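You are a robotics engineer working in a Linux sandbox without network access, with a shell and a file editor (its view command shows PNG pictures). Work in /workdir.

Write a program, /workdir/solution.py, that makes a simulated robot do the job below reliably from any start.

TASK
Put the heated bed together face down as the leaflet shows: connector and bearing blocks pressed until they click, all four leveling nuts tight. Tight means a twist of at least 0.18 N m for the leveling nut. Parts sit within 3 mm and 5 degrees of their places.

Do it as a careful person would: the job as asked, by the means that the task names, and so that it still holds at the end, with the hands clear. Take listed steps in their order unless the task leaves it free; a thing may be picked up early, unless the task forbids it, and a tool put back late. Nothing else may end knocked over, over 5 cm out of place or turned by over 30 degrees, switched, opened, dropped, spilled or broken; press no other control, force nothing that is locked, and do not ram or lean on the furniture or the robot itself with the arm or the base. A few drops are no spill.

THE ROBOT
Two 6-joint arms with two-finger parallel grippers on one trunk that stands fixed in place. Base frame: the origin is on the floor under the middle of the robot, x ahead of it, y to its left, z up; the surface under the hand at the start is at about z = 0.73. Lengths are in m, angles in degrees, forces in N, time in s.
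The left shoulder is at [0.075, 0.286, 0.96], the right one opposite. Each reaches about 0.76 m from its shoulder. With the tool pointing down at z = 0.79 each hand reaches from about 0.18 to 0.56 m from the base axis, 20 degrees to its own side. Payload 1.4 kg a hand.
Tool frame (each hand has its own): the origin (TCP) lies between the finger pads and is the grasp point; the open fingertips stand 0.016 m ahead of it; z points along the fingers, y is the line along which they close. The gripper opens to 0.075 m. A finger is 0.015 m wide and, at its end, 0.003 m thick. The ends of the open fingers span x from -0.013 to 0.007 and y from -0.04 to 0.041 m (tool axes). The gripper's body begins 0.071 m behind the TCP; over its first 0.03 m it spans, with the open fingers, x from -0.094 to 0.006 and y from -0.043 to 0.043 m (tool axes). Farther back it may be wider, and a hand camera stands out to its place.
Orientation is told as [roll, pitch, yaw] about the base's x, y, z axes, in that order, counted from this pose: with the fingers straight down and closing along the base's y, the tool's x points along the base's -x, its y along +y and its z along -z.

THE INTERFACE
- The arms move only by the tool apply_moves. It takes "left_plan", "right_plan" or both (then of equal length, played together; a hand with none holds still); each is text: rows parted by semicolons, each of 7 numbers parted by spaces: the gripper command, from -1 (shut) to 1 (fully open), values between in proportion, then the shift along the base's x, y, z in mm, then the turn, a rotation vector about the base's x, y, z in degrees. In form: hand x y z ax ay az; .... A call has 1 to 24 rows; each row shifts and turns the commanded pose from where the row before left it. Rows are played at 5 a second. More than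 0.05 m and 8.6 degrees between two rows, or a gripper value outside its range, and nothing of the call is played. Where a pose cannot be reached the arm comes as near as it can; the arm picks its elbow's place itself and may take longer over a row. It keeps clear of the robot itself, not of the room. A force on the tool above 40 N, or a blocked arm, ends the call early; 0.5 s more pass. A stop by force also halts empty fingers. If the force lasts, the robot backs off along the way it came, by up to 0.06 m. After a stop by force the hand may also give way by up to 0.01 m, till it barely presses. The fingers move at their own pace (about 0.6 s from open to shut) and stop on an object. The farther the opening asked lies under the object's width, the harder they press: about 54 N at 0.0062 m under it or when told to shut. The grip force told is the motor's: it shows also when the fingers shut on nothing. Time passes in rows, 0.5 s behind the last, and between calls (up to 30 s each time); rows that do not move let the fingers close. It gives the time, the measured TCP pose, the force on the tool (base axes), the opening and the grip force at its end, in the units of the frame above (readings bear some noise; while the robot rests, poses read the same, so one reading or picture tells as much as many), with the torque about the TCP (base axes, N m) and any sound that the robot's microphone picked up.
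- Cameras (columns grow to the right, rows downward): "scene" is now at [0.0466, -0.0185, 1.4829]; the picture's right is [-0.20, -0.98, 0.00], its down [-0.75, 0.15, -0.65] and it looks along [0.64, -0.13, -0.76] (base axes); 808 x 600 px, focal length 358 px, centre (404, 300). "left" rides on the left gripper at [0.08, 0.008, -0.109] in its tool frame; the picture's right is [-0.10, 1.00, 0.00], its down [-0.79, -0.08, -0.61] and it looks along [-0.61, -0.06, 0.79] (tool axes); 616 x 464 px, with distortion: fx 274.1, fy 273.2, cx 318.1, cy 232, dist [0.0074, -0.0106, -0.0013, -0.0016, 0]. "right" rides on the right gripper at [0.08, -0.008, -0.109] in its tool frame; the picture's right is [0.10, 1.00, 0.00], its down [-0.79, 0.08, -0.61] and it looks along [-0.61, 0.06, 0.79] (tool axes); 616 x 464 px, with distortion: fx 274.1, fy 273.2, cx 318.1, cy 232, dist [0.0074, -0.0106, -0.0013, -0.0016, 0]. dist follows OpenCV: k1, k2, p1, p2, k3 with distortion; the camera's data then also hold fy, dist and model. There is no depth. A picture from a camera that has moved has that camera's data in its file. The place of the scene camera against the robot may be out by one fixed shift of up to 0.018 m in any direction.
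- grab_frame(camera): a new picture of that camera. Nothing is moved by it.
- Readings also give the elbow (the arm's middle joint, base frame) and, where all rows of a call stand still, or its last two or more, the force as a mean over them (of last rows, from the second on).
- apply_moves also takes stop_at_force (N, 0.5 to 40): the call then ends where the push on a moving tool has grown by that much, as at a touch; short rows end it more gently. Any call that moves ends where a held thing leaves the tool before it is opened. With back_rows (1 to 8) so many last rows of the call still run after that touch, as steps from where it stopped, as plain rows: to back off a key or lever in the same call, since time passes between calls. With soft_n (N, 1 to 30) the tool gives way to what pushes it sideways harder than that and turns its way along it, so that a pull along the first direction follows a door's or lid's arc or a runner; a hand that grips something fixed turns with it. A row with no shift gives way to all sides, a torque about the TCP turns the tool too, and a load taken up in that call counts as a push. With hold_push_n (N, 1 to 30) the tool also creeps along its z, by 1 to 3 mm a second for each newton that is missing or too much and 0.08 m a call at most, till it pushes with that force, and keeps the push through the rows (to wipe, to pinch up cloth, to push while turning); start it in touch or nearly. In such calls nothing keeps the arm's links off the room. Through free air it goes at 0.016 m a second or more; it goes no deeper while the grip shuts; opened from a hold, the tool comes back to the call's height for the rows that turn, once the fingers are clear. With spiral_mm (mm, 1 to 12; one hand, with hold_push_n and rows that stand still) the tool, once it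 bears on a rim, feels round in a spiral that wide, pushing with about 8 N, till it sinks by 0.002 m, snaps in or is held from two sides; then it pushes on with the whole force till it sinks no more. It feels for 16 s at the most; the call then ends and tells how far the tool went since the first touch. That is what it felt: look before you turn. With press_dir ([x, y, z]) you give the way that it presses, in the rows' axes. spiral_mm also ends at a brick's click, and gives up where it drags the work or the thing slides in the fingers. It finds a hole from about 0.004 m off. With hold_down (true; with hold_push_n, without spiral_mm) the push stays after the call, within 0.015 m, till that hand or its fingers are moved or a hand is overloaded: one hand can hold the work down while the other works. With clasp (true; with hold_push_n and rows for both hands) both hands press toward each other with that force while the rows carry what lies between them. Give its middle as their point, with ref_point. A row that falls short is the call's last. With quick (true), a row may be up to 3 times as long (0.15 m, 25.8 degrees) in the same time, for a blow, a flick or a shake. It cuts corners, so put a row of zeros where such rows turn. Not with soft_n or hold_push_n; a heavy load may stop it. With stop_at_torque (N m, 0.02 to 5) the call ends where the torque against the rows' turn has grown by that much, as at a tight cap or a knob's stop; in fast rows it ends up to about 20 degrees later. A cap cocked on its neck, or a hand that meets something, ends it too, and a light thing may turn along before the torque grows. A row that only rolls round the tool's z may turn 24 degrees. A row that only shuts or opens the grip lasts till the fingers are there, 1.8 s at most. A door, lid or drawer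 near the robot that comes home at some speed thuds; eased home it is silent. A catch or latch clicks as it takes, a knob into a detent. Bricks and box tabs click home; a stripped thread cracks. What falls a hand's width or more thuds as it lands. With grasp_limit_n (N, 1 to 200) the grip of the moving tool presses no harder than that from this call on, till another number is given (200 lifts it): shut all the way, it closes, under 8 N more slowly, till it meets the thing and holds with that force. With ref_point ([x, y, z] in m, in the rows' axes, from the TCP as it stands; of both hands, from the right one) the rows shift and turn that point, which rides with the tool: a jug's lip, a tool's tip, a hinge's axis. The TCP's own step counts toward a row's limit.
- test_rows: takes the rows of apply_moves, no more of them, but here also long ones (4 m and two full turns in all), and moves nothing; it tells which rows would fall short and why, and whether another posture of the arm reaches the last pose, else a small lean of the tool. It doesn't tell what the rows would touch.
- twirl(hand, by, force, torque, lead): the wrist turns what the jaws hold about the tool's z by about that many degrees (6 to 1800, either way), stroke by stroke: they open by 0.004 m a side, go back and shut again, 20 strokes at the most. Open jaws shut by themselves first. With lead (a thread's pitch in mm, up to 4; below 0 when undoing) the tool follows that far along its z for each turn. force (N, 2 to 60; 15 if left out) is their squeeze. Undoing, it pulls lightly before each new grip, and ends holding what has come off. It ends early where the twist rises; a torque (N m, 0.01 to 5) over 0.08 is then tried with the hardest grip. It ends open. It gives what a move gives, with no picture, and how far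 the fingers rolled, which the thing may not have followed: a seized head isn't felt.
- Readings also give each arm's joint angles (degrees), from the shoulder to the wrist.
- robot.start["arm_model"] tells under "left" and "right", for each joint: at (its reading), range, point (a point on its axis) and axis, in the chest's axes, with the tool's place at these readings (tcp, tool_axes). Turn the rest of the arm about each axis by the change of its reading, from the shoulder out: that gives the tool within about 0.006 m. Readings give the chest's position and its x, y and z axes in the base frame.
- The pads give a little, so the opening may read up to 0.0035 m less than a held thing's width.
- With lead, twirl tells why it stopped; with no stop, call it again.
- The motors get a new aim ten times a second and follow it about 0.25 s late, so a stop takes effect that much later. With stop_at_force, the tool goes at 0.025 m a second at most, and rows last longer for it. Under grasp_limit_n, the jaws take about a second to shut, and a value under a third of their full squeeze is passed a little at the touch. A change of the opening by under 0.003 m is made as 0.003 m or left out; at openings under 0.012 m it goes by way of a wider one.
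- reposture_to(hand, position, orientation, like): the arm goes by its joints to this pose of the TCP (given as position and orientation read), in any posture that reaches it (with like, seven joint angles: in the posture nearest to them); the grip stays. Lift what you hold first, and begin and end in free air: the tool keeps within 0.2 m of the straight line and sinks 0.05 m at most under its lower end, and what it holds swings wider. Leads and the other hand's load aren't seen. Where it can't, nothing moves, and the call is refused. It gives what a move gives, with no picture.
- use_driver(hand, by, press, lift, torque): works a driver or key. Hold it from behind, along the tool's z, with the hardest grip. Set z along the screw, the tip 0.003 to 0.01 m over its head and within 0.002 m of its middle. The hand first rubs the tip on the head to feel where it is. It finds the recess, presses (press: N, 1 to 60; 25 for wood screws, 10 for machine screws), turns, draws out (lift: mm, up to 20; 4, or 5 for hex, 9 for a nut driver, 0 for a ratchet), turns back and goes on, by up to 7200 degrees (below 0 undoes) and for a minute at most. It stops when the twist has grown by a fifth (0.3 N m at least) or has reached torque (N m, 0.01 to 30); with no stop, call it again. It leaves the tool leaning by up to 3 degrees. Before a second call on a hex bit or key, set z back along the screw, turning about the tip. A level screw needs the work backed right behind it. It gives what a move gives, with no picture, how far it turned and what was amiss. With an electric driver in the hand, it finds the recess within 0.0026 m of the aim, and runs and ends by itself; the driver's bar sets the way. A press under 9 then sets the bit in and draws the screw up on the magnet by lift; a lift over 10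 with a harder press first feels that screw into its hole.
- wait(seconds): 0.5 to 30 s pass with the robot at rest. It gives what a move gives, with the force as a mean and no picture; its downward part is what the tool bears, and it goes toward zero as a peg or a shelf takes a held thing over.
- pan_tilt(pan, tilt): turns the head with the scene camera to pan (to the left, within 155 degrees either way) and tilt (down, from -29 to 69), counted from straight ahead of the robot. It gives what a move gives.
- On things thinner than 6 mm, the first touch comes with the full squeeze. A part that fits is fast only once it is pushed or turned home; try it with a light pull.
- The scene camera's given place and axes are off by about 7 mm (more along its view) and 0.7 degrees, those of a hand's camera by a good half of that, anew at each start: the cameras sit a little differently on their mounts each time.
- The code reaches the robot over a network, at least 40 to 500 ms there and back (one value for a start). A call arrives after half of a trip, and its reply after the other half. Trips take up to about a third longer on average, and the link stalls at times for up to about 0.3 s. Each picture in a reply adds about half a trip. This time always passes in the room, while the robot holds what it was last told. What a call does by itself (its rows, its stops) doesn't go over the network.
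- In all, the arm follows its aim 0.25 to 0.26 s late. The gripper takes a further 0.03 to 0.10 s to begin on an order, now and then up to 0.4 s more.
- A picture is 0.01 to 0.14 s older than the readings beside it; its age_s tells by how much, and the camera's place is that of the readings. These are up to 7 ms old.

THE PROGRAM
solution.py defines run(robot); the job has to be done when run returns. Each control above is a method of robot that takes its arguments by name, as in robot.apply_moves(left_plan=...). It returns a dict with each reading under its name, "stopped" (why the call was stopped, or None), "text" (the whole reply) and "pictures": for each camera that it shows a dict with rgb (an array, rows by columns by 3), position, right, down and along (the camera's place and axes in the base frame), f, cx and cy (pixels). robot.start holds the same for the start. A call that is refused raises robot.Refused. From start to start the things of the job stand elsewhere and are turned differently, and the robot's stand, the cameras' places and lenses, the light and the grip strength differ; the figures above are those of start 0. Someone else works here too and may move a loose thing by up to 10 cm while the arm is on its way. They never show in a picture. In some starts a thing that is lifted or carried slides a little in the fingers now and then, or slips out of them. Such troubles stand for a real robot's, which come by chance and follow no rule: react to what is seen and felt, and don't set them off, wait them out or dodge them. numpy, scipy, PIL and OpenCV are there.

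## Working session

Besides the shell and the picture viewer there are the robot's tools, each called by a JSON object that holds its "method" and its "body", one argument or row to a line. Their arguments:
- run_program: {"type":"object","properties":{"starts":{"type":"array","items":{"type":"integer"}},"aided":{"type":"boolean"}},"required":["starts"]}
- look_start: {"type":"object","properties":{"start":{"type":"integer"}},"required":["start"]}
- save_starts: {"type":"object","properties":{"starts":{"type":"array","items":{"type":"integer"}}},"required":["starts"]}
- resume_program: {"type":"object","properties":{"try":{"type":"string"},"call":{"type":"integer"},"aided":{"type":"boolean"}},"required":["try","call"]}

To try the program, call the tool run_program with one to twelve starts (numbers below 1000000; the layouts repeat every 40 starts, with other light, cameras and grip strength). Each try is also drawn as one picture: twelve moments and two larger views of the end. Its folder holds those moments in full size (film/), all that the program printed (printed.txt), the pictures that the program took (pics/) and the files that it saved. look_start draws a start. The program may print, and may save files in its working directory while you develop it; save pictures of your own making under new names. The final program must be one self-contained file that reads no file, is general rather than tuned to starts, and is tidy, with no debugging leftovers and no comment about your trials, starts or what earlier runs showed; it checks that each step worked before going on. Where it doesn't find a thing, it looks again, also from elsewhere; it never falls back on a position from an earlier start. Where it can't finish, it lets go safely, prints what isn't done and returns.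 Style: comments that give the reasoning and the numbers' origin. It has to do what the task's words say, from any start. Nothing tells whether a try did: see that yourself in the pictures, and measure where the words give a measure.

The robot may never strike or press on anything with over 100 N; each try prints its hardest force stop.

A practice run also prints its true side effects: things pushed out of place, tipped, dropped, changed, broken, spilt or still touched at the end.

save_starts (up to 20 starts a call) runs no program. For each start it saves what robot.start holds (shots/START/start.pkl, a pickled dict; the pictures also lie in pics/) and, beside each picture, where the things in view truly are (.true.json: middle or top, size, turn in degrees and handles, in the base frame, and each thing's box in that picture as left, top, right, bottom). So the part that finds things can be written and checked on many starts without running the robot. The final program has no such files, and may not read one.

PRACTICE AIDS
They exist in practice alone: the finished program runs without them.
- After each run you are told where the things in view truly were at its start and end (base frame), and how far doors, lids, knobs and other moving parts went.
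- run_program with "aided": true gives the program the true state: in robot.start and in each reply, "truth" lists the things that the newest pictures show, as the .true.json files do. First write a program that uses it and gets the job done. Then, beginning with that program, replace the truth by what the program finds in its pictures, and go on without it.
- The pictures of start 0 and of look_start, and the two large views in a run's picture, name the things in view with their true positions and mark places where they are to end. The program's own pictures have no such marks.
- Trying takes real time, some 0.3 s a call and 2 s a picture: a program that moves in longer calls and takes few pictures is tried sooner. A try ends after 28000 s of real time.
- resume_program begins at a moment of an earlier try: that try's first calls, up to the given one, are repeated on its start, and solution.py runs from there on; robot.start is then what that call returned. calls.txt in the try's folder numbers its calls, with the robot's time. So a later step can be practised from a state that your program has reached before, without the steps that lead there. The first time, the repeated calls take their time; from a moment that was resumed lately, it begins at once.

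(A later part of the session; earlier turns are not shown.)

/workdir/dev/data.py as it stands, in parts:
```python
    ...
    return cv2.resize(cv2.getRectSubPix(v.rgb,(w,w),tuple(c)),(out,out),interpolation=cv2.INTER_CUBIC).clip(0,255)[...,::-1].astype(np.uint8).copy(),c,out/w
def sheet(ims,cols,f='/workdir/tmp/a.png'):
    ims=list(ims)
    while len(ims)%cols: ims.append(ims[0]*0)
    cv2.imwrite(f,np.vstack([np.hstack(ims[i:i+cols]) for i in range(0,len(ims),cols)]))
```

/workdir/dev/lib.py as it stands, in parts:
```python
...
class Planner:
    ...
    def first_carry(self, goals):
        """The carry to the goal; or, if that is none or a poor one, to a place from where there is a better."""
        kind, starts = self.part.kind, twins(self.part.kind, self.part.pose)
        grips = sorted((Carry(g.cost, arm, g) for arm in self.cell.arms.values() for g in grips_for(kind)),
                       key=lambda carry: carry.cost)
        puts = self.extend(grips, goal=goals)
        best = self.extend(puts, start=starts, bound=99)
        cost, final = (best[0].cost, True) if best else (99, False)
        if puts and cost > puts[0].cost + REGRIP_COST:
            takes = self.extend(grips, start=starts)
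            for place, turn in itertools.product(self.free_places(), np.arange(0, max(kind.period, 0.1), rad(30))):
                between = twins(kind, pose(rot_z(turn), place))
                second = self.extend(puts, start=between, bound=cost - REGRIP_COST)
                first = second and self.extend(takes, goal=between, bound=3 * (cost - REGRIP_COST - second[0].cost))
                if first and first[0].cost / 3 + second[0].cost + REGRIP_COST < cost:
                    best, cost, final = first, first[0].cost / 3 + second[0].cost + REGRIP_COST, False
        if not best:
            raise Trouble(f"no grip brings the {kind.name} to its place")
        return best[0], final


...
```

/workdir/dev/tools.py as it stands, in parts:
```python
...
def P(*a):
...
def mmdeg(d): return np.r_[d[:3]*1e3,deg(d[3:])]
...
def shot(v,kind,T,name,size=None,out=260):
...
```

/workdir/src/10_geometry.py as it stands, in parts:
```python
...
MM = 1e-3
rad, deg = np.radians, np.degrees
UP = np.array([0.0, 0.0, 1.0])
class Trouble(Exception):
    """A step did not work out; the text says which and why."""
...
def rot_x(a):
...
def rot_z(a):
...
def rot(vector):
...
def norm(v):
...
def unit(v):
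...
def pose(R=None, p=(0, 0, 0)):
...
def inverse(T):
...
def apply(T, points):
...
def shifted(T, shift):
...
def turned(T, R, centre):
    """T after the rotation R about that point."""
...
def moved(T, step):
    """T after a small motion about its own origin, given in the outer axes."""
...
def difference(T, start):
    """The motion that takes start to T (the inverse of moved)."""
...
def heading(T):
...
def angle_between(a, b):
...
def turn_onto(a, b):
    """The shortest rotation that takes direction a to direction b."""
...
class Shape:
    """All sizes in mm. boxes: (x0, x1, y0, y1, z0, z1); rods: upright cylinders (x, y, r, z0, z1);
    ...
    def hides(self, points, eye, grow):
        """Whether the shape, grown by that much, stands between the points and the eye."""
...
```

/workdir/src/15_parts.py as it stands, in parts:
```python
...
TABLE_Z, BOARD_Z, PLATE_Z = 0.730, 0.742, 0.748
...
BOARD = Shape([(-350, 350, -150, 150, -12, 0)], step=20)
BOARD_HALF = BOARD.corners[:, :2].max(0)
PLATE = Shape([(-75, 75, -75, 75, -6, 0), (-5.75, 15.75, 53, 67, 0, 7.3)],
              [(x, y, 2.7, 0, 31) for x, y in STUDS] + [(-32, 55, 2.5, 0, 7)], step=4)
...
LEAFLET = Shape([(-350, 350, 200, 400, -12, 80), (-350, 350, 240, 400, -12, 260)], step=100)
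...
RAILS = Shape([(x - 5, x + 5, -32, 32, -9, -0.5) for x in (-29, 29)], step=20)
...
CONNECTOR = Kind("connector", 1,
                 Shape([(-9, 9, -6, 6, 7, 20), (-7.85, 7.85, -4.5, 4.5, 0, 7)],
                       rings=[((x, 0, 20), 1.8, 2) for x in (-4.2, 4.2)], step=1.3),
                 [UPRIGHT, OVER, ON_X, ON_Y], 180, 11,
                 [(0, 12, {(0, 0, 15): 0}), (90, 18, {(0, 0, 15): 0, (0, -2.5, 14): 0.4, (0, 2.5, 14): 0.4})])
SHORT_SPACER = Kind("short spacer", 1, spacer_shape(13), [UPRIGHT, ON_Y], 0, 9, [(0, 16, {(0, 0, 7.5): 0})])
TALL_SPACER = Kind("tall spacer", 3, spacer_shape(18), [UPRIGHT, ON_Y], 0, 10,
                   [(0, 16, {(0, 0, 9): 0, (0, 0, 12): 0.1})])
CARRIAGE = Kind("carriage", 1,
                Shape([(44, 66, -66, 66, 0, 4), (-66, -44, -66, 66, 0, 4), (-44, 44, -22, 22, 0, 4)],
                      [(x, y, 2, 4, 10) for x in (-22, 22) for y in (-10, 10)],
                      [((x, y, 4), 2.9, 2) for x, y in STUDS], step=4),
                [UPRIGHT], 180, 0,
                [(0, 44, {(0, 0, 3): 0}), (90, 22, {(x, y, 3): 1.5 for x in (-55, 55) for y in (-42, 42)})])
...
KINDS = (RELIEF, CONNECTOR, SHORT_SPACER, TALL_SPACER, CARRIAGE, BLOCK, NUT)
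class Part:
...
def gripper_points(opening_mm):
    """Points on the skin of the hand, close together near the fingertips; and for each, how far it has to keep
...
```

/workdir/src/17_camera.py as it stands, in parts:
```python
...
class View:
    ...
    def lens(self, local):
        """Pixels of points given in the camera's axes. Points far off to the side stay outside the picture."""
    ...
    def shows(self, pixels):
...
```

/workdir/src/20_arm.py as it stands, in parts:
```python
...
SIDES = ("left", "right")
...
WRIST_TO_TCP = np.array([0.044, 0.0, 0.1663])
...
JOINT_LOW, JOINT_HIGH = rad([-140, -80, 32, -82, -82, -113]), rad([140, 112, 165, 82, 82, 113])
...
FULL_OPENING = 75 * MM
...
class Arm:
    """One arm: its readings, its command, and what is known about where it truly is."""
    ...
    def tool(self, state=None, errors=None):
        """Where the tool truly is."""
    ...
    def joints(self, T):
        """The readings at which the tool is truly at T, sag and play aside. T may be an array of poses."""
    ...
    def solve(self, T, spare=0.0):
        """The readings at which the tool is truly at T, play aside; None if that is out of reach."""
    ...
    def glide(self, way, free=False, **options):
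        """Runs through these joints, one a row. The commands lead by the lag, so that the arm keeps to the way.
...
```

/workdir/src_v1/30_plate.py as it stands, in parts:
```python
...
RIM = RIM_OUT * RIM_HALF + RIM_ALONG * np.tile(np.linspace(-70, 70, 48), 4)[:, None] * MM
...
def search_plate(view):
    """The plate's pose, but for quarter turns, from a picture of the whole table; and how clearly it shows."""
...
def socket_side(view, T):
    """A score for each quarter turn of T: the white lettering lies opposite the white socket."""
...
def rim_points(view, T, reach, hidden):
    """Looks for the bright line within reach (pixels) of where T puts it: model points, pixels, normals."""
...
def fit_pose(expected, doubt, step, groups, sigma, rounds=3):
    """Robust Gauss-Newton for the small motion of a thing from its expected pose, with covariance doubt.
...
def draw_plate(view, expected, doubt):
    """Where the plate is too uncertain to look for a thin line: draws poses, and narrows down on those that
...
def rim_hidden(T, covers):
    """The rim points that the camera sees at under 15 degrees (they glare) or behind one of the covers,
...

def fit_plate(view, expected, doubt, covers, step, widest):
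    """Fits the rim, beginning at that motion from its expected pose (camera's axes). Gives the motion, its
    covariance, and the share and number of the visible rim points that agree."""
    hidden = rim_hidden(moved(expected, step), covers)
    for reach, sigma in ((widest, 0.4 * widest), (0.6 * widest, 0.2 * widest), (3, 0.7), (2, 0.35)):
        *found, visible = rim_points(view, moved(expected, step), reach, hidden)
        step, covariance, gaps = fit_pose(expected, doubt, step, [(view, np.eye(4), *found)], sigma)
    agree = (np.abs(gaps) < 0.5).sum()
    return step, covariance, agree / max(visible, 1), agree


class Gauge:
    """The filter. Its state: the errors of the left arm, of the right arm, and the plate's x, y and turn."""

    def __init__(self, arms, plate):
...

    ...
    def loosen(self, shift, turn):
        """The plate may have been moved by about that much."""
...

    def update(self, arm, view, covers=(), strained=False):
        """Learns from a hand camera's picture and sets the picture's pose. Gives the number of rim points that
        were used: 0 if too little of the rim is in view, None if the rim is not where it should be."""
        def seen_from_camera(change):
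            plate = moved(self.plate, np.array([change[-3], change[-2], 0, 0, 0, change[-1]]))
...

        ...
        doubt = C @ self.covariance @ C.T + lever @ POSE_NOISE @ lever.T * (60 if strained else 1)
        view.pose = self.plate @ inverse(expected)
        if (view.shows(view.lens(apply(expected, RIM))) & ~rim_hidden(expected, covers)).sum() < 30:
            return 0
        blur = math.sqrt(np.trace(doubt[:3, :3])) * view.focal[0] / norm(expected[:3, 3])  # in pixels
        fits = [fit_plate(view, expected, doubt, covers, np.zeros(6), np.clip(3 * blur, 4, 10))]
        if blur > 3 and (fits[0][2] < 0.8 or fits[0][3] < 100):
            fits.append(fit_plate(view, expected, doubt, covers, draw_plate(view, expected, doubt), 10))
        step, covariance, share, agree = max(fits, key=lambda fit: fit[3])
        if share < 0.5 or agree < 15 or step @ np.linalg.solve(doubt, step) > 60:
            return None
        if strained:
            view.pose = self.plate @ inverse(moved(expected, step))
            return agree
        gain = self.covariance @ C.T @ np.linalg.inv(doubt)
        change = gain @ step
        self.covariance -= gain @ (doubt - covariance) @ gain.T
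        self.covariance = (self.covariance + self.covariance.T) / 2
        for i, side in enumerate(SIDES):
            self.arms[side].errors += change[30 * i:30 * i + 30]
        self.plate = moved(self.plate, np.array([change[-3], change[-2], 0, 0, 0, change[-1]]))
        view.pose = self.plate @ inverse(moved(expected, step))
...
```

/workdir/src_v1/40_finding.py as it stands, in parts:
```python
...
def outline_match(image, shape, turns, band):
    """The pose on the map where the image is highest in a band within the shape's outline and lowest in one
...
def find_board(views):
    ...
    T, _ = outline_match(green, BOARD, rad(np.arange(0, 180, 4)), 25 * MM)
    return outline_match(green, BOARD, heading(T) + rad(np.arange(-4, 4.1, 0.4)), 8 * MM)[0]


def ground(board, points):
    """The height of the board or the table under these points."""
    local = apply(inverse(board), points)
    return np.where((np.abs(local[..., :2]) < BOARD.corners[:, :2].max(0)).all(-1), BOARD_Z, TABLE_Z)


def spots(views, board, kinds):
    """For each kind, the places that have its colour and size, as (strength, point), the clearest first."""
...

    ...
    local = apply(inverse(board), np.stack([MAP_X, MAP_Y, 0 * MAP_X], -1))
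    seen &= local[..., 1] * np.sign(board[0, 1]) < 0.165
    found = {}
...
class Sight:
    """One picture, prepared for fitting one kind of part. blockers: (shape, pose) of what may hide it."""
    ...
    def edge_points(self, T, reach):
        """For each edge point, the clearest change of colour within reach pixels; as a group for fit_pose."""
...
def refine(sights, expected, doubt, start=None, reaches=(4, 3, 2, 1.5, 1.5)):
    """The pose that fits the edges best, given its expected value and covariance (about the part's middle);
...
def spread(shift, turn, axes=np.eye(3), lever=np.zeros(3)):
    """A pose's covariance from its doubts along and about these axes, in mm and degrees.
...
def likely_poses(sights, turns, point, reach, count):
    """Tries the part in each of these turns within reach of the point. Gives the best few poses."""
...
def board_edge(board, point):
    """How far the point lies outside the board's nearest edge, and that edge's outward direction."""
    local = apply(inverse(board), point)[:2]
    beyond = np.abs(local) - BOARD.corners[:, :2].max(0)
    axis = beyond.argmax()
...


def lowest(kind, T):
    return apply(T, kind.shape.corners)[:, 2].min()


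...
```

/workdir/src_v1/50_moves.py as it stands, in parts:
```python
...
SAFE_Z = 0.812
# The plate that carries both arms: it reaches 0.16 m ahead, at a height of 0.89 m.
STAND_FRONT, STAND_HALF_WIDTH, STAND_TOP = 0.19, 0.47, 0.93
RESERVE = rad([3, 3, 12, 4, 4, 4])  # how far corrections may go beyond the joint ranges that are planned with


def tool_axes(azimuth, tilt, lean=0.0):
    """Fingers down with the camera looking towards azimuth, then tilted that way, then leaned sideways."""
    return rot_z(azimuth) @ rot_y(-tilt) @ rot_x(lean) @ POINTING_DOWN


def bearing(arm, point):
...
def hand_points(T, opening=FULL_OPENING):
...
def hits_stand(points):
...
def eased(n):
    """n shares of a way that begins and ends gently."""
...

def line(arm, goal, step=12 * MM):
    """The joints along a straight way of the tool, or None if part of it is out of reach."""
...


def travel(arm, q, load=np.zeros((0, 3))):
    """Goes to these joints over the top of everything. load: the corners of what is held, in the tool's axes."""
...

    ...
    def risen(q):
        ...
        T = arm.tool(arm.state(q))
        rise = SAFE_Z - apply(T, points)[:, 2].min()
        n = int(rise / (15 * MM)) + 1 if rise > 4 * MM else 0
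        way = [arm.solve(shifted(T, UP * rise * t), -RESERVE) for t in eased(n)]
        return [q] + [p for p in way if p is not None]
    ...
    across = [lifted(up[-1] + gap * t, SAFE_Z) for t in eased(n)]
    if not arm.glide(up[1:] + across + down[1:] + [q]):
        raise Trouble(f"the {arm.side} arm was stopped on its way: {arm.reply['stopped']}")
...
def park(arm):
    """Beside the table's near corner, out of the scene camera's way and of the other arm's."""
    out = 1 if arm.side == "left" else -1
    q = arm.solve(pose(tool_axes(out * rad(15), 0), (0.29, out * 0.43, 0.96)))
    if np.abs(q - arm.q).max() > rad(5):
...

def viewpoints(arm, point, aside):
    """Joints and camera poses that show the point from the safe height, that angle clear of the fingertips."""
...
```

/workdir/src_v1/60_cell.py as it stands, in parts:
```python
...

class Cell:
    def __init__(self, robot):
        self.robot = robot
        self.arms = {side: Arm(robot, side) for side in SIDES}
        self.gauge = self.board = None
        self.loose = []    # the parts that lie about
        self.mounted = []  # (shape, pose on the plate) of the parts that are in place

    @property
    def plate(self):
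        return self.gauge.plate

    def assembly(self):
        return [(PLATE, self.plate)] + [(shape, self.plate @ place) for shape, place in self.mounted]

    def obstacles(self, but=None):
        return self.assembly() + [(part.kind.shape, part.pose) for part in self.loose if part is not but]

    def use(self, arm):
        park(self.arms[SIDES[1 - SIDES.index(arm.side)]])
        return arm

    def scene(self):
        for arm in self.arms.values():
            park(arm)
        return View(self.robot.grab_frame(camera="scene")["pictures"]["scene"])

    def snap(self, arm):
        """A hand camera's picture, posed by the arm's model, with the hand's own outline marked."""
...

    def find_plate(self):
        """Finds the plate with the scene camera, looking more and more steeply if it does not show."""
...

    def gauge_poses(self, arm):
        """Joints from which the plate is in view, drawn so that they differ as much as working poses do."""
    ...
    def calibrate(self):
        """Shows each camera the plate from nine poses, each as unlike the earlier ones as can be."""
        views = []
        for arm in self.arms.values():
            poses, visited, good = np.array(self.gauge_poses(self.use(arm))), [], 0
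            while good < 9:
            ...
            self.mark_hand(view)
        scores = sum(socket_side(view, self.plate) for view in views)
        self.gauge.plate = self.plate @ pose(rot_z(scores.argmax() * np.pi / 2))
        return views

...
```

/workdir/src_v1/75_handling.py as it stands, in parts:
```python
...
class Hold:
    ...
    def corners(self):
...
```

```bash
cd /workdir; cat > tmp/ed.py <<'E'
def sub(f,a,b,n=1):
    f='/workdir/'+f; s=open(f).read(); assert s.count(a)>=1,(f,a); assert n==0 or s.count(a)==n,(f,a,s.count(a)); open(f,'w').write(s.replace(a,b))
def cut(f,a,b,new):
    f='/workdir/'+f; s=open(f).read(); assert s.count(a)==1,(f,a,s.count(a)); i=s.index(a); j=s.index(b,i+1) if b else len(s); open(f,'w').write(s[:i]+new+s[j:])
E
python3 - <<'E'
import sys; sys.path.insert(0,'/workdir/tmp')
from ed import *
f='src/30_plate.py'
cut(f,'def fit_plate','class Gauge','''def fit_plate(view, expected, doubt, covers, carriage, step, widest):
    """Fits the rim, beginning at that motion from its expected pose (camera's axes). A carriage that is in place
    hides much of the rim but is as good a gauge itself; carriage is its pose on the plate, or None. Gives the
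    motion, its covariance, and the numbers of edge points that agree and that should be visible."""
    hidden = rim_hidden(moved(expected, step), covers)
    sight = carriage is not None and Sight(view, CARRIAGE, [c for c in covers if c[0] is not CARRIAGE.shape])
    for reach, sigma in ((widest, 0.4 * widest), (0.6 * widest, 0.2 * widest), (3, 0.7), (2, 0.35)):
        *found, visible = rim_points(view, moved(expected, step), reach, hidden)
        groups = [(view, np.eye(4), *found)]
        if sight:  # its edges are less sharp, so every second point will do
            view.pose = inverse(moved(expected, step))
            points, pixels, normals = (a[::2] for a in sight.edge_points(carriage, reach)[2:])
            groups.append((view, np.eye(4), apply(carriage, points), pixels, normals))
            visible += len(points)
        step, covariance, gaps = fit_pose(expected, doubt, step, groups, sigma)
    return step, covariance, (np.abs(gaps) < np.where(np.arange(len(gaps)) < len(found[0]), 0.5, 0.8)).sum(), visible


''')
cut(f,'    def update(self','        def seen_from_camera','''    def update(self, arm, view, covers=(), carriage=None, strained=False):
        """Learns from a hand camera's picture and sets the picture's pose. Gives the number of edge points that
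        were used: 0 if too few are in view, None if the plate is not where it should be."""
''')
cut(f,'        view.pose = self.plate @ inverse(expected)\n','        gain = ','''        view.pose = self.plate @ inverse(expected)
        in_view = (view.shows(view.lens(apply(expected, RIM))) & ~rim_hidden(expected, covers)).sum()
        if carriage is not None:
            in_view += view.shows(view.lens(apply(expected @ carriage, CARRIAGE.shape.points))).sum() // 5
        if in_view < 30 or norm(expected[:3, 3]) > 0.5:
            return 0
        blur = math.sqrt(np.trace(doubt[:3, :3])) * view.focal[0] / norm(expected[:3, 3])  # in pixels
        fit = functools.partial(fit_plate, view, expected, doubt, covers, carriage)
        fits = [fit(np.zeros(6), np.clip(3 * blur, 4, 10))]
        if blur > 3 and fits[0][2] < max(0.8 * fits[0][3], 100):
            fits.append(fit(draw_plate(view, expected, doubt), 10))
        step, covariance, agree, visible = max(fits, key=lambda result: result[2])
        P(arm.side, arm.reply['time'], 'S' * strained, carriage is not None, in_view, agree, visible, 'blur', blur, 'chi', step @ np.linalg.solve(doubt, step), mmdeg(step), file='gauge')  #D
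        if agree < max(0.5 * visible, 15) or step @ np.linalg.solve(doubt, step) > 60:
            view.pose = self.plate @ inverse(expected)
            return None
        if strained:
            view.pose = self.plate @ inverse(moved(expected, step))
            return agree
''')
f='src/40_finding.py'
sub(f,'''    return outline_match(green, BOARD, heading(T) + rad(np.arange(-4, 4.1, 0.4)), 8 * MM)[0]
''','''    T, contrast = outline_match(green, BOARD, heading(T) + rad(np.arange(-4, 4.1, 0.4)), 8 * MM)
    if contrast < 0.3:
        raise Trouble("the work board is not to be seen")
    return T if T[0, 1] > 0 else T @ pose(rot_z(np.pi))
''')
sub(f,"(np.abs(local[..., :2]) < BOARD.corners[:, :2].max(0))","(np.abs(local[..., :2]) < BOARD_HALF)")
sub(f,"np.abs(local) - BOARD.corners[:, :2].max(0)","np.abs(local) - BOARD_HALF")
sub(f,"seen &= local[..., 1] * np.sign(board[0, 1]) < 0.165","seen &= local[..., 1] < 0.185")
cut(f,'def lowest(kind',None,'''def laid_flat(kind, T):
    """T turned about the part's middle into the rest that it is within 7 degrees of; None if there is none."""
    for rest in kind.rests:
        up = T[:3, :3] @ rest[2]
        if not kind.period and abs(rest[2, 2]) < 0.5:  # a round part may lie on any line of its side
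            up = unit(UP - T[:3, 2] * T[2, 2])
        if angle_between(up, UP) < rad(7):
            return turned(T, turn_onto(up, UP), apply(T, kind.shape.centre))
    return None


def headings(kind, rest, step):
    """The turns about the vertical that make a difference to a part that lies this way."""
    span = kind.period if abs(rest[2, 2]) > 0.99 else np.pi if kind in (SHORT_SPACER, TALL_SPACER) else 2 * np.pi
    return np.arange(0, max(span - 1e-6, 1e-6), step)


def fit_part(kind, views, board, point, blockers, thorough):
    """The pose of a part that lies near the point, and how well that fits the pictures. Parts lie flat or lean
    on the board's edge; thorough also tries further from the point, and leaning any way."""
    sights, leans = [Sight(view, kind, blockers) for view in views], [np.eye(3)]
    beyond, outward = board_edge(board, point)
    if thorough:
        leans += [rot(rot_z(a)[0] * rad(27)) for a in rad(np.arange(0, 360, 72))]
    elif abs(beyond) < kind.shape.radius + 6 * MM and kind is not CARRIAGE:
        leans += [rot(np.cross(UP, outward) * rad(lean)) for lean in (18, 36)]
    step, fits = min(rad(15), 4 * MM / kind.shape.radius) * (1.5 if thorough else 1), []
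    for rests in (kind.rests[:1], kind.rests[1:]):  # the other rests are tried unless upright fits beyond doubt
        turns = [lean @ rot_z(turn) @ rest for rest in rests for turn in headings(kind, rest, step) for lean in leans]
        if turns and not any(score > 0.8 for _, score in fits):
            starts = likely_poses(sights, turns, point, (22 if thorough else 11) * MM, 5)
            fits += [refine(sights, T, spread(4, 12)) for T in starts]
    T, score = max(fits, key=lambda fit: fit[1])
    flat = laid_flat(kind, T)
    if flat is None:
        return T, score
    # What all but lies flat does lie flat, and then the fit has only three unknowns.
    sink = ground(board, apply(flat, kind.shape.centre)) - lowest(kind, flat)
    flat = shifted(flat, sink * UP * (abs(sink) < 2.5 * MM))
    level = refine(sights, flat, spread((2, 2, 0.7), (0.3, 0.3, 5)), reaches=(2, 1.5, 1.5))
    return level if level[1] > 0.85 * score else (T, score)
''')
f='src/50_moves.py'
cut(f,'RESERVE = rad','\ndef tool_axes','\n')
cut(f,'def line(arm','def travel','''def straight(arm, goal, step=8 * MM, **options):
    """Takes the tool along a straight way, by about that step a row."""
    start = arm.tool()
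    gap = difference(goal, start)
    n = int(max(norm(gap[:3]) / step, norm(gap[3:]) / rad(6))) + 1
    return arm.glide([arm.reach(moved(start, gap * t)) for t in eased(n)], **options)


def rise(arm, height):
    """Straight up as far as the reach allows."""
    start = arm.tool()
    way = [arm.solve(shifted(start, height * t * UP), -RESERVE) for t in eased(int(height / (8 * MM)) + 1)]
    arm.glide([arm.q] + [q for q in way if q is not None])


''')
sub(f,'''    if not arm.glide(up[1:] + across + down[1:] + [q]):''','''    if not arm.glide(up[1:] + across + down[1:] + [q], free=True):''')
sub(f,'''        rise = SAFE_Z - apply(T, points)[:, 2].min()
        n = int(rise / (15 * MM)) + 1 if rise > 4 * MM else 0
        way = [arm.solve(shifted(T, UP * rise * t), -RESERVE) for t in eased(n)]''','''        height = SAFE_Z - apply(T, points)[:, 2].min()
        n = int(height / (15 * MM)) + 1 if height > 4 * MM else 0
        way = [arm.solve(shifted(T, UP * height * t), -RESERVE) for t in eased(n)]''')
sub(f,"q = arm.solve(pose(tool_axes(out * rad(15), 0), (0.29, out * 0.43, 0.96)))","q = arm.reach(pose(tool_axes(out * rad(15), 0), (0.29, out * 0.43, 0.96)))")
cut(f,'def viewpoints',None,'''def viewpoints(arm, point, aside, least):
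    """Joints and camera poses that show the point from the safe height and at least that far off, by the angle
    aside clear of the fingertips."""
    out = []
    for turn, tilt in itertools.product(rad(np.arange(-75, 76, 25)), rad(np.arange(-24, 41, 8))):
        T = pose(tool_axes(bearing(arm, point) + turn, tilt))
        eye = (T @ arm.mount)[:3, 3]
        ray = rot(T[:3, 1] * aside) @ unit(-eye)
        nearest = (SAFE_Z + 2 * MM - hand_points(T)[:, 2].min() + eye[2] - point[2]) / max(-ray[2], 0.05)
        for distance in max(nearest, least) + np.array([0, 0.04, 0.09]):
            there = shifted(T, point - distance * ray - eye)
            q = arm.solve(there)
            if distance < 0.45 and q is not None and not hits_stand(hand_points(there)):
                out.append((q, there @ arm.mount))
                break
    return out
''')
f='src/60_cell.py'
cut(f,'class Cell:','    def use(self','''class Cell:
    def __init__(self, robot):
        self.robot = robot
        self.arms = {side: Arm(robot, side) for side in SIDES}
        self.gauge = self.board = None
        self.hold = None     # the part in a hand
        self.loose = []      # the parts that lie about
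        self.doubtful = []   # those of them that have to be looked at anew
        self.mounted = []    # the parts that are in place, with their poses on the plate
        self.fixtures = []   # (shape, pose) of what else is in the way
        self.mishaps = []    # (arm, its tool's pose) at which something has gone wrong

    @property
    def plate(self):
        return self.gauge.plate

    def assembly(self, but=None):
        return [(PLATE, self.plate)] + [(p.kind.shape, self.plate @ p.pose) for p in self.mounted if p is not but]

    def things(self, but=None):
        """(shape, pose) of all that is on the table."""
        loose = [(part.kind.shape, part.pose) for part in self.loose if part is not but]
        return [(BOARD, self.board), (LEAFLET, self.board)] + self.fixtures + self.assembly() + loose

    def nearer_arm(self, point):
        return self.arms["left" if point[1] > 0 else "right"]

''')
sub(f,'''    def use(self, arm):
        park(self.arms[SIDES[1 - SIDES.index(arm.side)]])
        return arm
''','''    def use(self, arm):
        park(self.arms[SIDES[1 - SIDES.index(arm.side)]])
        self.working = arm
        return arm
''')
sub(f,"        self.gauge = self.board = None\n","        self.gauge = self.board = self.working = None\n")
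cut(f,'    def find_plate(self','    def gauge_poses','''    def spot_plate(self):
        """The plate's rough pose from the scene camera, which looks other ways if the plate does not show."""
        for pan, tilt in ((0, 60), (15, 50), (-15, 68)):
            self.robot.pan_tilt(pan=pan, tilt=tilt)
            view = self.scene()
            T, contrast = search_plate(view)
            if contrast > 0.35:
                return T @ pose(rot_z(socket_side(view, T).argmax() * np.pi / 2))
        raise Trouble("the bed plate is not to be seen")

    def settle_socket(self, views):
        scores = sum(socket_side(view, self.plate) for view in views)
        self.gauge.plate = self.plate @ pose(rot_z(scores.argmax() * np.pi / 2))

''')
sub(f,'''        views = []
        for arm in self.arms.values():
            poses, visited''','''        self.gauge, views = Gauge(self.arms, self.spot_plate()), []
        for arm in self.arms.values():
            poses, visited''')
cut(f,'        scores = sum(socket_side(view, self.plate) for view in views)\n        self.gauge.plate = self.plate @ pose(rot_z(scores.argmax() * np.pi / 2))\n        return views',None,'''        self.settle_socket(views)
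        self.board = find_board(views)

    def look(self, arm, held=(), strained=False, at_plate=False):
        """A picture from where the arm is; the plate, if in view, sets it and the arm's model right.
        held: (shape, pose) of what is in the hand. strained: the arm bears on something, and so is bent.
        at_plate: the work is at the plate, which may therefore have been pushed."""
        view = self.snap(arm)
        covers = [(PLATE, pose(p=-2 * MM * UP))] + [(part.kind.shape, part.pose) for part in self.mounted]
        covers += [(shape, inverse(self.plate) @ T) for shape, T in held]
        carriage = next((part.pose for part in self.mounted if part.kind is CARRIAGE), None)
        view.on_plate = self.gauge.update(arm, view, covers, carriage, strained)
        if view.on_plate is None and at_plate:
            before = self.gauge.covariance.copy()
            self.gauge.loosen(5 * MM, rad(4))
            view.on_plate = self.gauge.update(arm, view, covers, carriage, strained)
            if not view.on_plate:
                self.gauge.covariance = before
        return view

    def look_at(self, arm, point, earlier=(), distance=0.0):
        """A picture of the point from a side that the earlier pictures did not take: a close one, or from that
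        distance one of all around it."""
        screens = [(shape, inverse(T)) for shape, T in self.assembly()
                   if shape.distance(apply(inverse(T), [point]))[0] > 4 * MM]

        def cost(option):
            q, eye = option[0], option[1][:3, 3]
            apart = min([angle_between(eye - point, view.eye - point) for view in earlier] + [rad(50)])
            hidden = any(shape.hides(apply(T, [point]), apply(T, eye), 3 * MM)[0] for shape, T in screens)
            slant = abs(angle_between(eye - point, UP) - rad(20 if distance else 35))
            return norm(eye - point) + 0.1 * slant - 0.3 * apart + 0.03 * norm(q - arm.q) + 0.3 * hidden

        for aside in rad([22, 8] if distance else [8, 28]):
            options = viewpoints(arm, point, aside, distance)
            if options:
                travel(self.use(arm), min(options, key=cost)[0])
                return self.look(arm)
        raise Trouble(f"the {arm.side} camera cannot be brought near {point.round(2)}")

    def check_plate(self):
        """Makes sure where the plate lies, even if it has been moved far."""
        for shift, turn in ((3, 3), (12, 8), (12, 3)):
            anew = (shift, turn) == (12, 3)
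            if anew:
                T = self.spot_plate()
                quarters = round((heading(self.plate) - heading(T)) / (np.pi / 2))
                self.gauge.plate = T @ pose(rot_z(quarters * np.pi / 2))
            self.gauge.loosen(shift * MM, rad(turn))
            views, centre = [], self.plate[:3, 3]
            for _ in range(2):
                views.append(self.look_at(self.nearer_arm(centre), centre, views, 0.26))
            if all(view.on_plate for view in views):
                if anew and not self.mounted:
                    self.settle_socket(views)
                return
        raise Trouble("the bed plate is not to be made out")
''')
E
cat > src/65_survey.py <<'E'


# ---------------------------------------------------------------------------
# Keeping track of the loose parts, which may also be dropped or moved by others.
# ---------------------------------------------------------------------------

FITS = 0.38  # a part's edges match with 0.5 to 1, anything else with under 0.2


def missing(cell, kind):
    return kind.count - sum(part.kind is kind for part in cell.loose + cell.mounted)


def known_parts(cell):
    return cell.loose + [Part(part.kind, cell.plate @ part.pose) for part in cell.mounted]


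def examine(cell, kind, point, thorough=False):
    """Looks closely at the point, from two sides and if need be a third. A part of this kind that is there is
    entered among the loose ones and returned."""
    arm, views = cell.nearer_arm(point), []
    blockers = [(shape, T) for shape, T in cell.assembly() if norm(T[:3, 3] - point) < shape.radius + 0.06]
    for count in range(1, 3 + thorough):
        views.append(cell.look_at(arm, point, views))
        if count < 2:
            continue
        T, score = fit_part(kind, views, cell.board, point, blockers, count == 3)
        part = Part(kind, T)
        P('examine', kind.name, count, score, point * 1e3, part.centre * 1e3, 'tilt', deg(angle_between(T[:3, 2], UP)), truth_gap(cell, part)); shot(views[-1], kind, T, f'ex {score:.2f}')  #D
        if any(p.kind is kind and norm(p.centre - part.centre) < 10 * MM for p in known_parts(cell)):
            return None
        if score > (0.5 if thorough and count == 2 else FITS):
            cell.loose.append(part)
            if kind is CARRIAGE and not cell.fixtures:
                cell.fixtures.append((RAILS, T))
            return part
    return None


def overview(cell, attempt):
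    """Three wide pictures of each half of the board and what lies round it; at each attempt from elsewhere."""
    random, views = np.random.default_rng(attempt), []
    for out, arm in zip((-1, 1), cell.arms.values()):
        for x, y in ((0.08, -0.14), (0.31, -0.13), (0.2, 0.08)):
            point = apply(cell.board, np.r_[(out * x, y) + random.uniform(-0.06, 0.06, 2) * (attempt > 0), 0])
            point[0] = max(point[0], 0.28)
            if viewpoints(arm, point, rad(22), 0.3):
                views.append(cell.look_at(arm, point, distance=0.3))
    return views


def survey(cell, attempts=2):
    """Brings the list of loose parts up to date. Parts that still show where they were are taken as unmoved."""
    for attempt in range(len(cell.mishaps), len(cell.mishaps) + attempts):
        kinds = [kind for kind in KINDS if sum(part.kind is kind for part in cell.mounted) < kind.count]
        found = spots(overview(cell, attempt), cell.board, kinds) if kinds else {}
        for kind, candidates in found.items():
            places = [point for _, point in candidates]
            P('spots', kind.name, [(round(float(s), 2), *(p[:2] * 1e3).round().astype(int).tolist()) for s, p in candidates[:kind.count + 2]])  #D
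            for part in [part for part in cell.loose if part.kind is kind]:
                if part in cell.doubtful or all(norm((point - part.centre)[:2]) > 15 * MM for point in places):
                    cell.loose.remove(part)
                    places.insert(0, part.centre)
            misses = []
            for point in places:
                taken = [p for p in known_parts(cell) if norm((p.centre - point)[:2]) < (p.kind.spot or 0.02) + 5 * MM]
                if missing(cell, kind) and len(misses) < 4 and not taken:
                    if all(norm(point - other) > 10 * MM for other in misses):
                        if not examine(cell, kind, point, thorough=attempt > 0):
                            misses.append(point)
        cell.doubtful = []
        if not any(missing(cell, kind) for kind in KINDS):
            return
E
cat > src/70_grasps.py <<'E'


# ---------------------------------------------------------------------------
# Choosing how to hold a part. One grip has to suit both where it lies and where
# it goes; if none does, the part is set down in between, the other way up, turned,
# or where the other arm can take it.
# ---------------------------------------------------------------------------

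class Terrain:
    """What stands on the table, as maps with cells of 1 mm: for each height, how far it is to the nearest thing
    that reaches higher. Things count as solid right down, so where the hand has room it can also come and go
    straight from above. things: (shape, pose)."""

    CORNER, CELLS = np.array([0.05, -0.65]), (850, 1300)

    def __init__(self, things):
        solids = [apply(T, solid) for shape, T in [*things, (ARM_STAND, np.eye(4))] for solid in shape.solids]
        tops = np.array([max(round(2 * solid[:, 2].max() / MM) * MM / 2, TABLE_Z + MM) for solid in solids])
        self.levels, free = np.r_[TABLE_Z, np.unique(tops)], np.ones(self.CELLS, np.uint8)
        self.maps = np.zeros((len(self.levels) + 1, *self.CELLS), np.uint8)  # in half mm
        self.maps[-1] = 255
        for i in range(len(self.levels) - 1, 0, -1):
            for solid in itertools.compress(solids, tops == self.levels[i]):
                outline = ((solid[:, :2] - self.CORNER)[:, ::-1] / MM * 16).round().astype(np.int32, order="C")
                cv2.fillConvexPoly(free, cv2.convexHull(outline), 0, shift=4)
            self.maps[i] = cv2.convertScaleAbs(cv2.distanceTransform(free, cv2.DIST_L2, 5), alpha=2)

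    def distance(self, points):
        cells = np.clip(((points[..., :2] - self.CORNER) / MM).round(), 0, np.subtract(self.CELLS, 1)).astype(int)
        return self.maps[np.searchsorted(self.levels, points[..., 2]), cells[..., 0], cells[..., 1]] * (MM / 2)

    def room(self, tools, opening):
        """For an array of tool poses, by how much the hand could be off sideways without touching anything."""
        points, beside, below = gripper_points(round(opening / MM))
        rooms = []
        for T in np.array_split(np.asarray(tools), len(tools) // 1000 + 1):
            world = points @ T[:, :3, :3].transpose(0, 2, 1) + T[:, None, :3, 3] - below[:, None] * UP
            rooms.append((self.distance(world) - beside).min(1))
        return np.concatenate(rooms)

    def best_opening(self, T, width):
        """The opening that leaves the fingers most room inside and outside, and that room."""
        openings = np.minimum(width + np.array([4, 6, 8, 11, 14, 18, 23, 28]) * MM, FULL_OPENING)
        rooms = np.array([self.room([T], opening)[0] for opening in openings])
        best = (rooms + 0.1 * openings).argmax()
        return openings[best], rooms[best]


class Grips:
    """All ways to pinch a kind of part, as arrays by pinch and by the tool's tilt about the closing line.
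    tool: the tool's pose on the part. point, width: what is pinched. cost: less is firmer."""

    TILTS = rad(np.arange(0, 360, 6))

    def __init__(self, kind):
        pinches = []
        for turn, width, points in kind.holds:
            skin, _, _ = gripper_points(round(width + 6))
            for (point, cost), side, past in itertools.product(points.items(), (0, 180), (2.5, 4.5, 7, 10)):
                if side and not kind.period:
                    continue
                axes = [tool_axes(rad(turn + side), tilt) for tilt in self.TILTS]
                tools = np.array([pose(R, (point - (16 - past) * R[:, 2]) * MM) for R in axes])  # tips that far past
                clear = [kind.shape.distance(apply(T, skin)).min() > 2 * MM for T in tools]
                pinches.append((tools, np.array(point) * MM, width * MM, np.where(clear, cost + 4 / past, np.inf)))
        self.tool, self.point, self.width, self.cost = map(np.array, zip(*pinches))


grips_for = functools.lru_cache(None)(Grips)


def twins(kind, T):
    """The poses in which the part looks the same as at T. For round parts, those with their y about level."""
    if not kind.period:
        T = T @ pose(rot_z(math.atan2(T[2, 1], T[2, 0])))
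    poses = [T @ pose(rot_z(turn)) for turn in np.arange(0, 2 * np.pi - 1e-6, kind.period or rad(15))]
    if kind in (SHORT_SPACER, TALL_SPACER) and T[2, 2] < 0.9:
        poses += [P @ pose(rot_x(np.pi), 2 * kind.shape.centre) for P in poses]
    return [P for P in poses if kind.period or abs(P[2, 1]) < 0.25]


def posture_costs(arm, tools):
    """For an array of tool poses: infinite unless the arm can be there and 35 mm above; else a cost that grows
    near the joints' limits, and as the wrist leaves its stiffest place, which is over the fingertips."""
    q = np.array([arm.joints(tools), arm.joints(shifted(tools, 35 * MM * UP))])
    spare = np.nan_to_num(np.minimum(q - JOINT_LOW, JOINT_HIGH - q), nan=-1).min(0)
    slant = np.arccos(np.clip(-tools[:, 2, :3] @ unit(WRIST_TO_TCP), -1, 1))
    costs = (np.exp(-spare / rad(12)).sum(1) + (slant / rad(30)) ** 2 + (q[0, :, 4] / rad(45)) ** 2
             + (tools[:, 2, 1] / 0.2) ** 2)
    return np.where((spare > 0).all(1), costs, np.inf)


def stance_costs(cell, kind, poses, terrain, gaps, weight):
    """What it costs to have the hand on the part at these poses, by arm, pose, pinch and tilt.
    gaps: between pad and part, in mm; the best counts. weight: how much the arm's posture matters."""
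    grips, poses = grips_for(kind), np.array(poses)
    costs = np.full((2, len(poses), *grips.cost.shape), np.inf, np.float32)
    for i, (tools, width) in enumerate(zip(grips.tool, grips.width)):
        # Beyond a tilt of 53 degrees the camera is in the table.
        upward = poses[:, 2, :3] @ tools[:, :3, 1:3]
        tilt, at = np.nonzero((upward[..., 1] < -0.6) & (np.abs(upward[..., 0]) < 0.55) & (grips.cost[i, :, None] < 99))
        T = poses[at] @ tools[tilt]
        postures = np.array([posture_costs(arm, T) * weight for arm in cell.arms.values()])
        for arm, failed in cell.mishaps[-4:]:
            postures[SIDES.index(arm.side)] += (T[:, :3, :3] * failed[:3, :3]).sum((1, 2)) > 1 + 2 * math.cos(rad(20))
        some = np.isfinite(postures).any(0)
        room = np.max([terrain.room(T[some], min(width + 2 * gap * MM, FULL_OPENING)) for gap in gaps], axis=0)
        tight = np.where(room > MM, 3 * np.exp((MM - room) / (1.5 * MM)) + 0.5 * np.exp(-room / (8 * MM)), np.inf)
        costs[:, at[some], i, tilt[some]] = postures[:, some] + tight
    return costs


def free_places(cell, kind, terrain):
    """Level places with room around them, spread over what the arms reach well. They are on the board or on
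    the 9 cm of table before it, as other things may lie further off."""
    local = np.stack(np.meshgrid(np.arange(-0.34, 0.341, 0.01), np.arange(-0.24, 0.141, 0.01), 0), -1).reshape(-1, 3)
    points = apply(cell.board, local)
    points[:, 2] = ground(cell.board, points)
    room = terrain.distance(points + MM * UP) - kind.shape.radius
    usable = (np.abs((np.abs(local[:, :2]) - BOARD_HALF).max(1)) > kind.shape.radius + 8 * MM) & (room > 14 * MM)
    # The white connector is seen better on the board than on the white table.
    costs = np.where(usable, -2 * np.minimum(room, 0.05) + 0.02 * (kind is CONNECTOR) * (points[:, 2] < BOARD_Z), 9)
    wishes = [(0.33, 0)] + [(x, out * y) for x, y in ((0.36, 0.08), (0.34, 0.2), (0.45, 0.22), (0.42, 0.34))
                            for out in (1, -1)]
    best = {(costs + np.linalg.norm(points[:, :2] - wish, axis=1)).argmin() for wish in wishes}
    return [points[i] for i in sorted(best) if usable[i]]


def stations(cell, kind, terrain):
    """The poses in which a part can be set down; and for each the number of its station, which twins share."""
    poses, numbers = [], []
    for place, rest in itertools.product(free_places(cell, kind, terrain), kind.rests):
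        for turn in headings(kind, rest, rad(30)):
            T = pose(rot_z(turn) @ rest)
            T = shifted(T, place - np.r_[apply(T, kind.shape.centre)[:2], lowest(kind, T)])
            number = len(poses)
            poses += twins(kind, T)
            numbers += [number] * (len(poses) - number)
    return np.array(poses), np.array(numbers)


class Carry:
    """One move of a part. start, goal: its poses. final: the goal is the one asked for, not a station."""

    def __init__(self, arm, grips, pinch, tilt, start, goal, final):
        self.arm, self.start, self.goal, self.final = arm, start, goal, final
        self.tool, self.point, self.width = grips.tool[pinch, tilt], grips.point[pinch], grips.width[pinch]


# The hand can tilt by 48 degrees one way and 36 the other before it meets the table, not quite enough to stand
# a part up. So a part may be set down leaning by one or two steps of tilt, from which it drops onto its foot.
LEANS = {0: 0.0, 1: 0.6, -1: 0.6, 2: 1.8, -2: 1.8}


def next_carry(cell, part, goals=None, reserved=(), regrip_cost=1.5):
    """The first carry on the cheapest way to one of the goal poses, by way of three stations at most. Without
    goals, the part only has to get off the reserved things."""
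    kind, grips, starts = part.kind, grips_for(part.kind), twins(part.kind, part.pose)
    takes = stance_costs(cell, kind, starts, Terrain(cell.things()), (4, 7, 11), 0.4)
    terrain = Terrain(cell.things(part) + list(reserved))
    finals = stance_costs(cell, kind, goals, terrain, (2,), 1.0) if goals else np.full_like(takes, np.inf)
    first, direct = takes.min(1) + grips.cost, finals.min(1)
    onward = direct  # by arm and grip: the cost of all that follows once the part is held that way
    if not (first + direct).min() < (direct + grips.cost).min() + regrip_cost + 1.5:
        poses, numbers = stations(cell, kind, terrain)
        if len(poses):
            stances = stance_costs(cell, kind, poses, terrain, (8,), 0.4)
            puts = functools.reduce(np.minimum, (np.roll(stances, -lean, -1) + cost for lean, cost in LEANS.items()))
            puts += np.where(poses[:, 2, 2] > 0.99, regrip_cost, regrip_cost + 0.5)[:, None, None]
            for _ in range(3):
                rest = np.full(len(poses), np.inf if goals else 0.0)
                np.minimum.at(rest, numbers, (stances + (grips.cost + onward)[:, None]).min((0, 2, 3)))
                via = puts + rest[numbers, None, None].astype(np.float32)
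                onward = np.minimum(direct, via.min(1))
    a, pinch, tilt = best = np.unravel_index((first + onward).argmin(), first.shape)
    if not np.isfinite((first + onward)[best]):
        raise Trouble(f"no grip brings the {kind.name} to its place")
    final = bool(direct[best] <= onward[best])
    if final:
        goal = goals[finals[a, :, pinch, tilt].argmin()]
    else:
        at = via[a, :, pinch, tilt].argmin()
        lean = min(LEANS, key=lambda n: stances[a, at, pinch, (tilt + n) % len(Grips.TILTS)] + LEANS[n])
        goal = poses[at] @ grips.tool[pinch, (tilt + lean) % len(Grips.TILTS)] @ inverse(grips.tool[pinch, tilt])
        goal = shifted(goal, (lowest(kind, poses[at]) - lowest(kind, goal)) * UP)
    carry = Carry(cell.arms[SIDES[a]], grips, pinch, tilt, starts[takes[a, :, pinch, tilt].argmin()], goal, final)
    carry.cost = (first + onward)[best]  #D
    return carry
E
python3 - <<'E'
import sys; sys.path.insert(0,'/workdir/tmp')
from ed import *
cut('src/50_moves.py','# The plate that carries both arms','\ndef tool_axes','''# The plate that carries both arms: it reaches 0.16 m ahead, at a height of 0.89 m.
STAND_FRONT, STAND_HALF_WIDTH, STAND_TOP = 0.19, 0.47, 0.93
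ARM_STAND = Shape([(0, 165, -450, 450, 880, 910)], step=100)

''')
E
```

```text
(no output)
```

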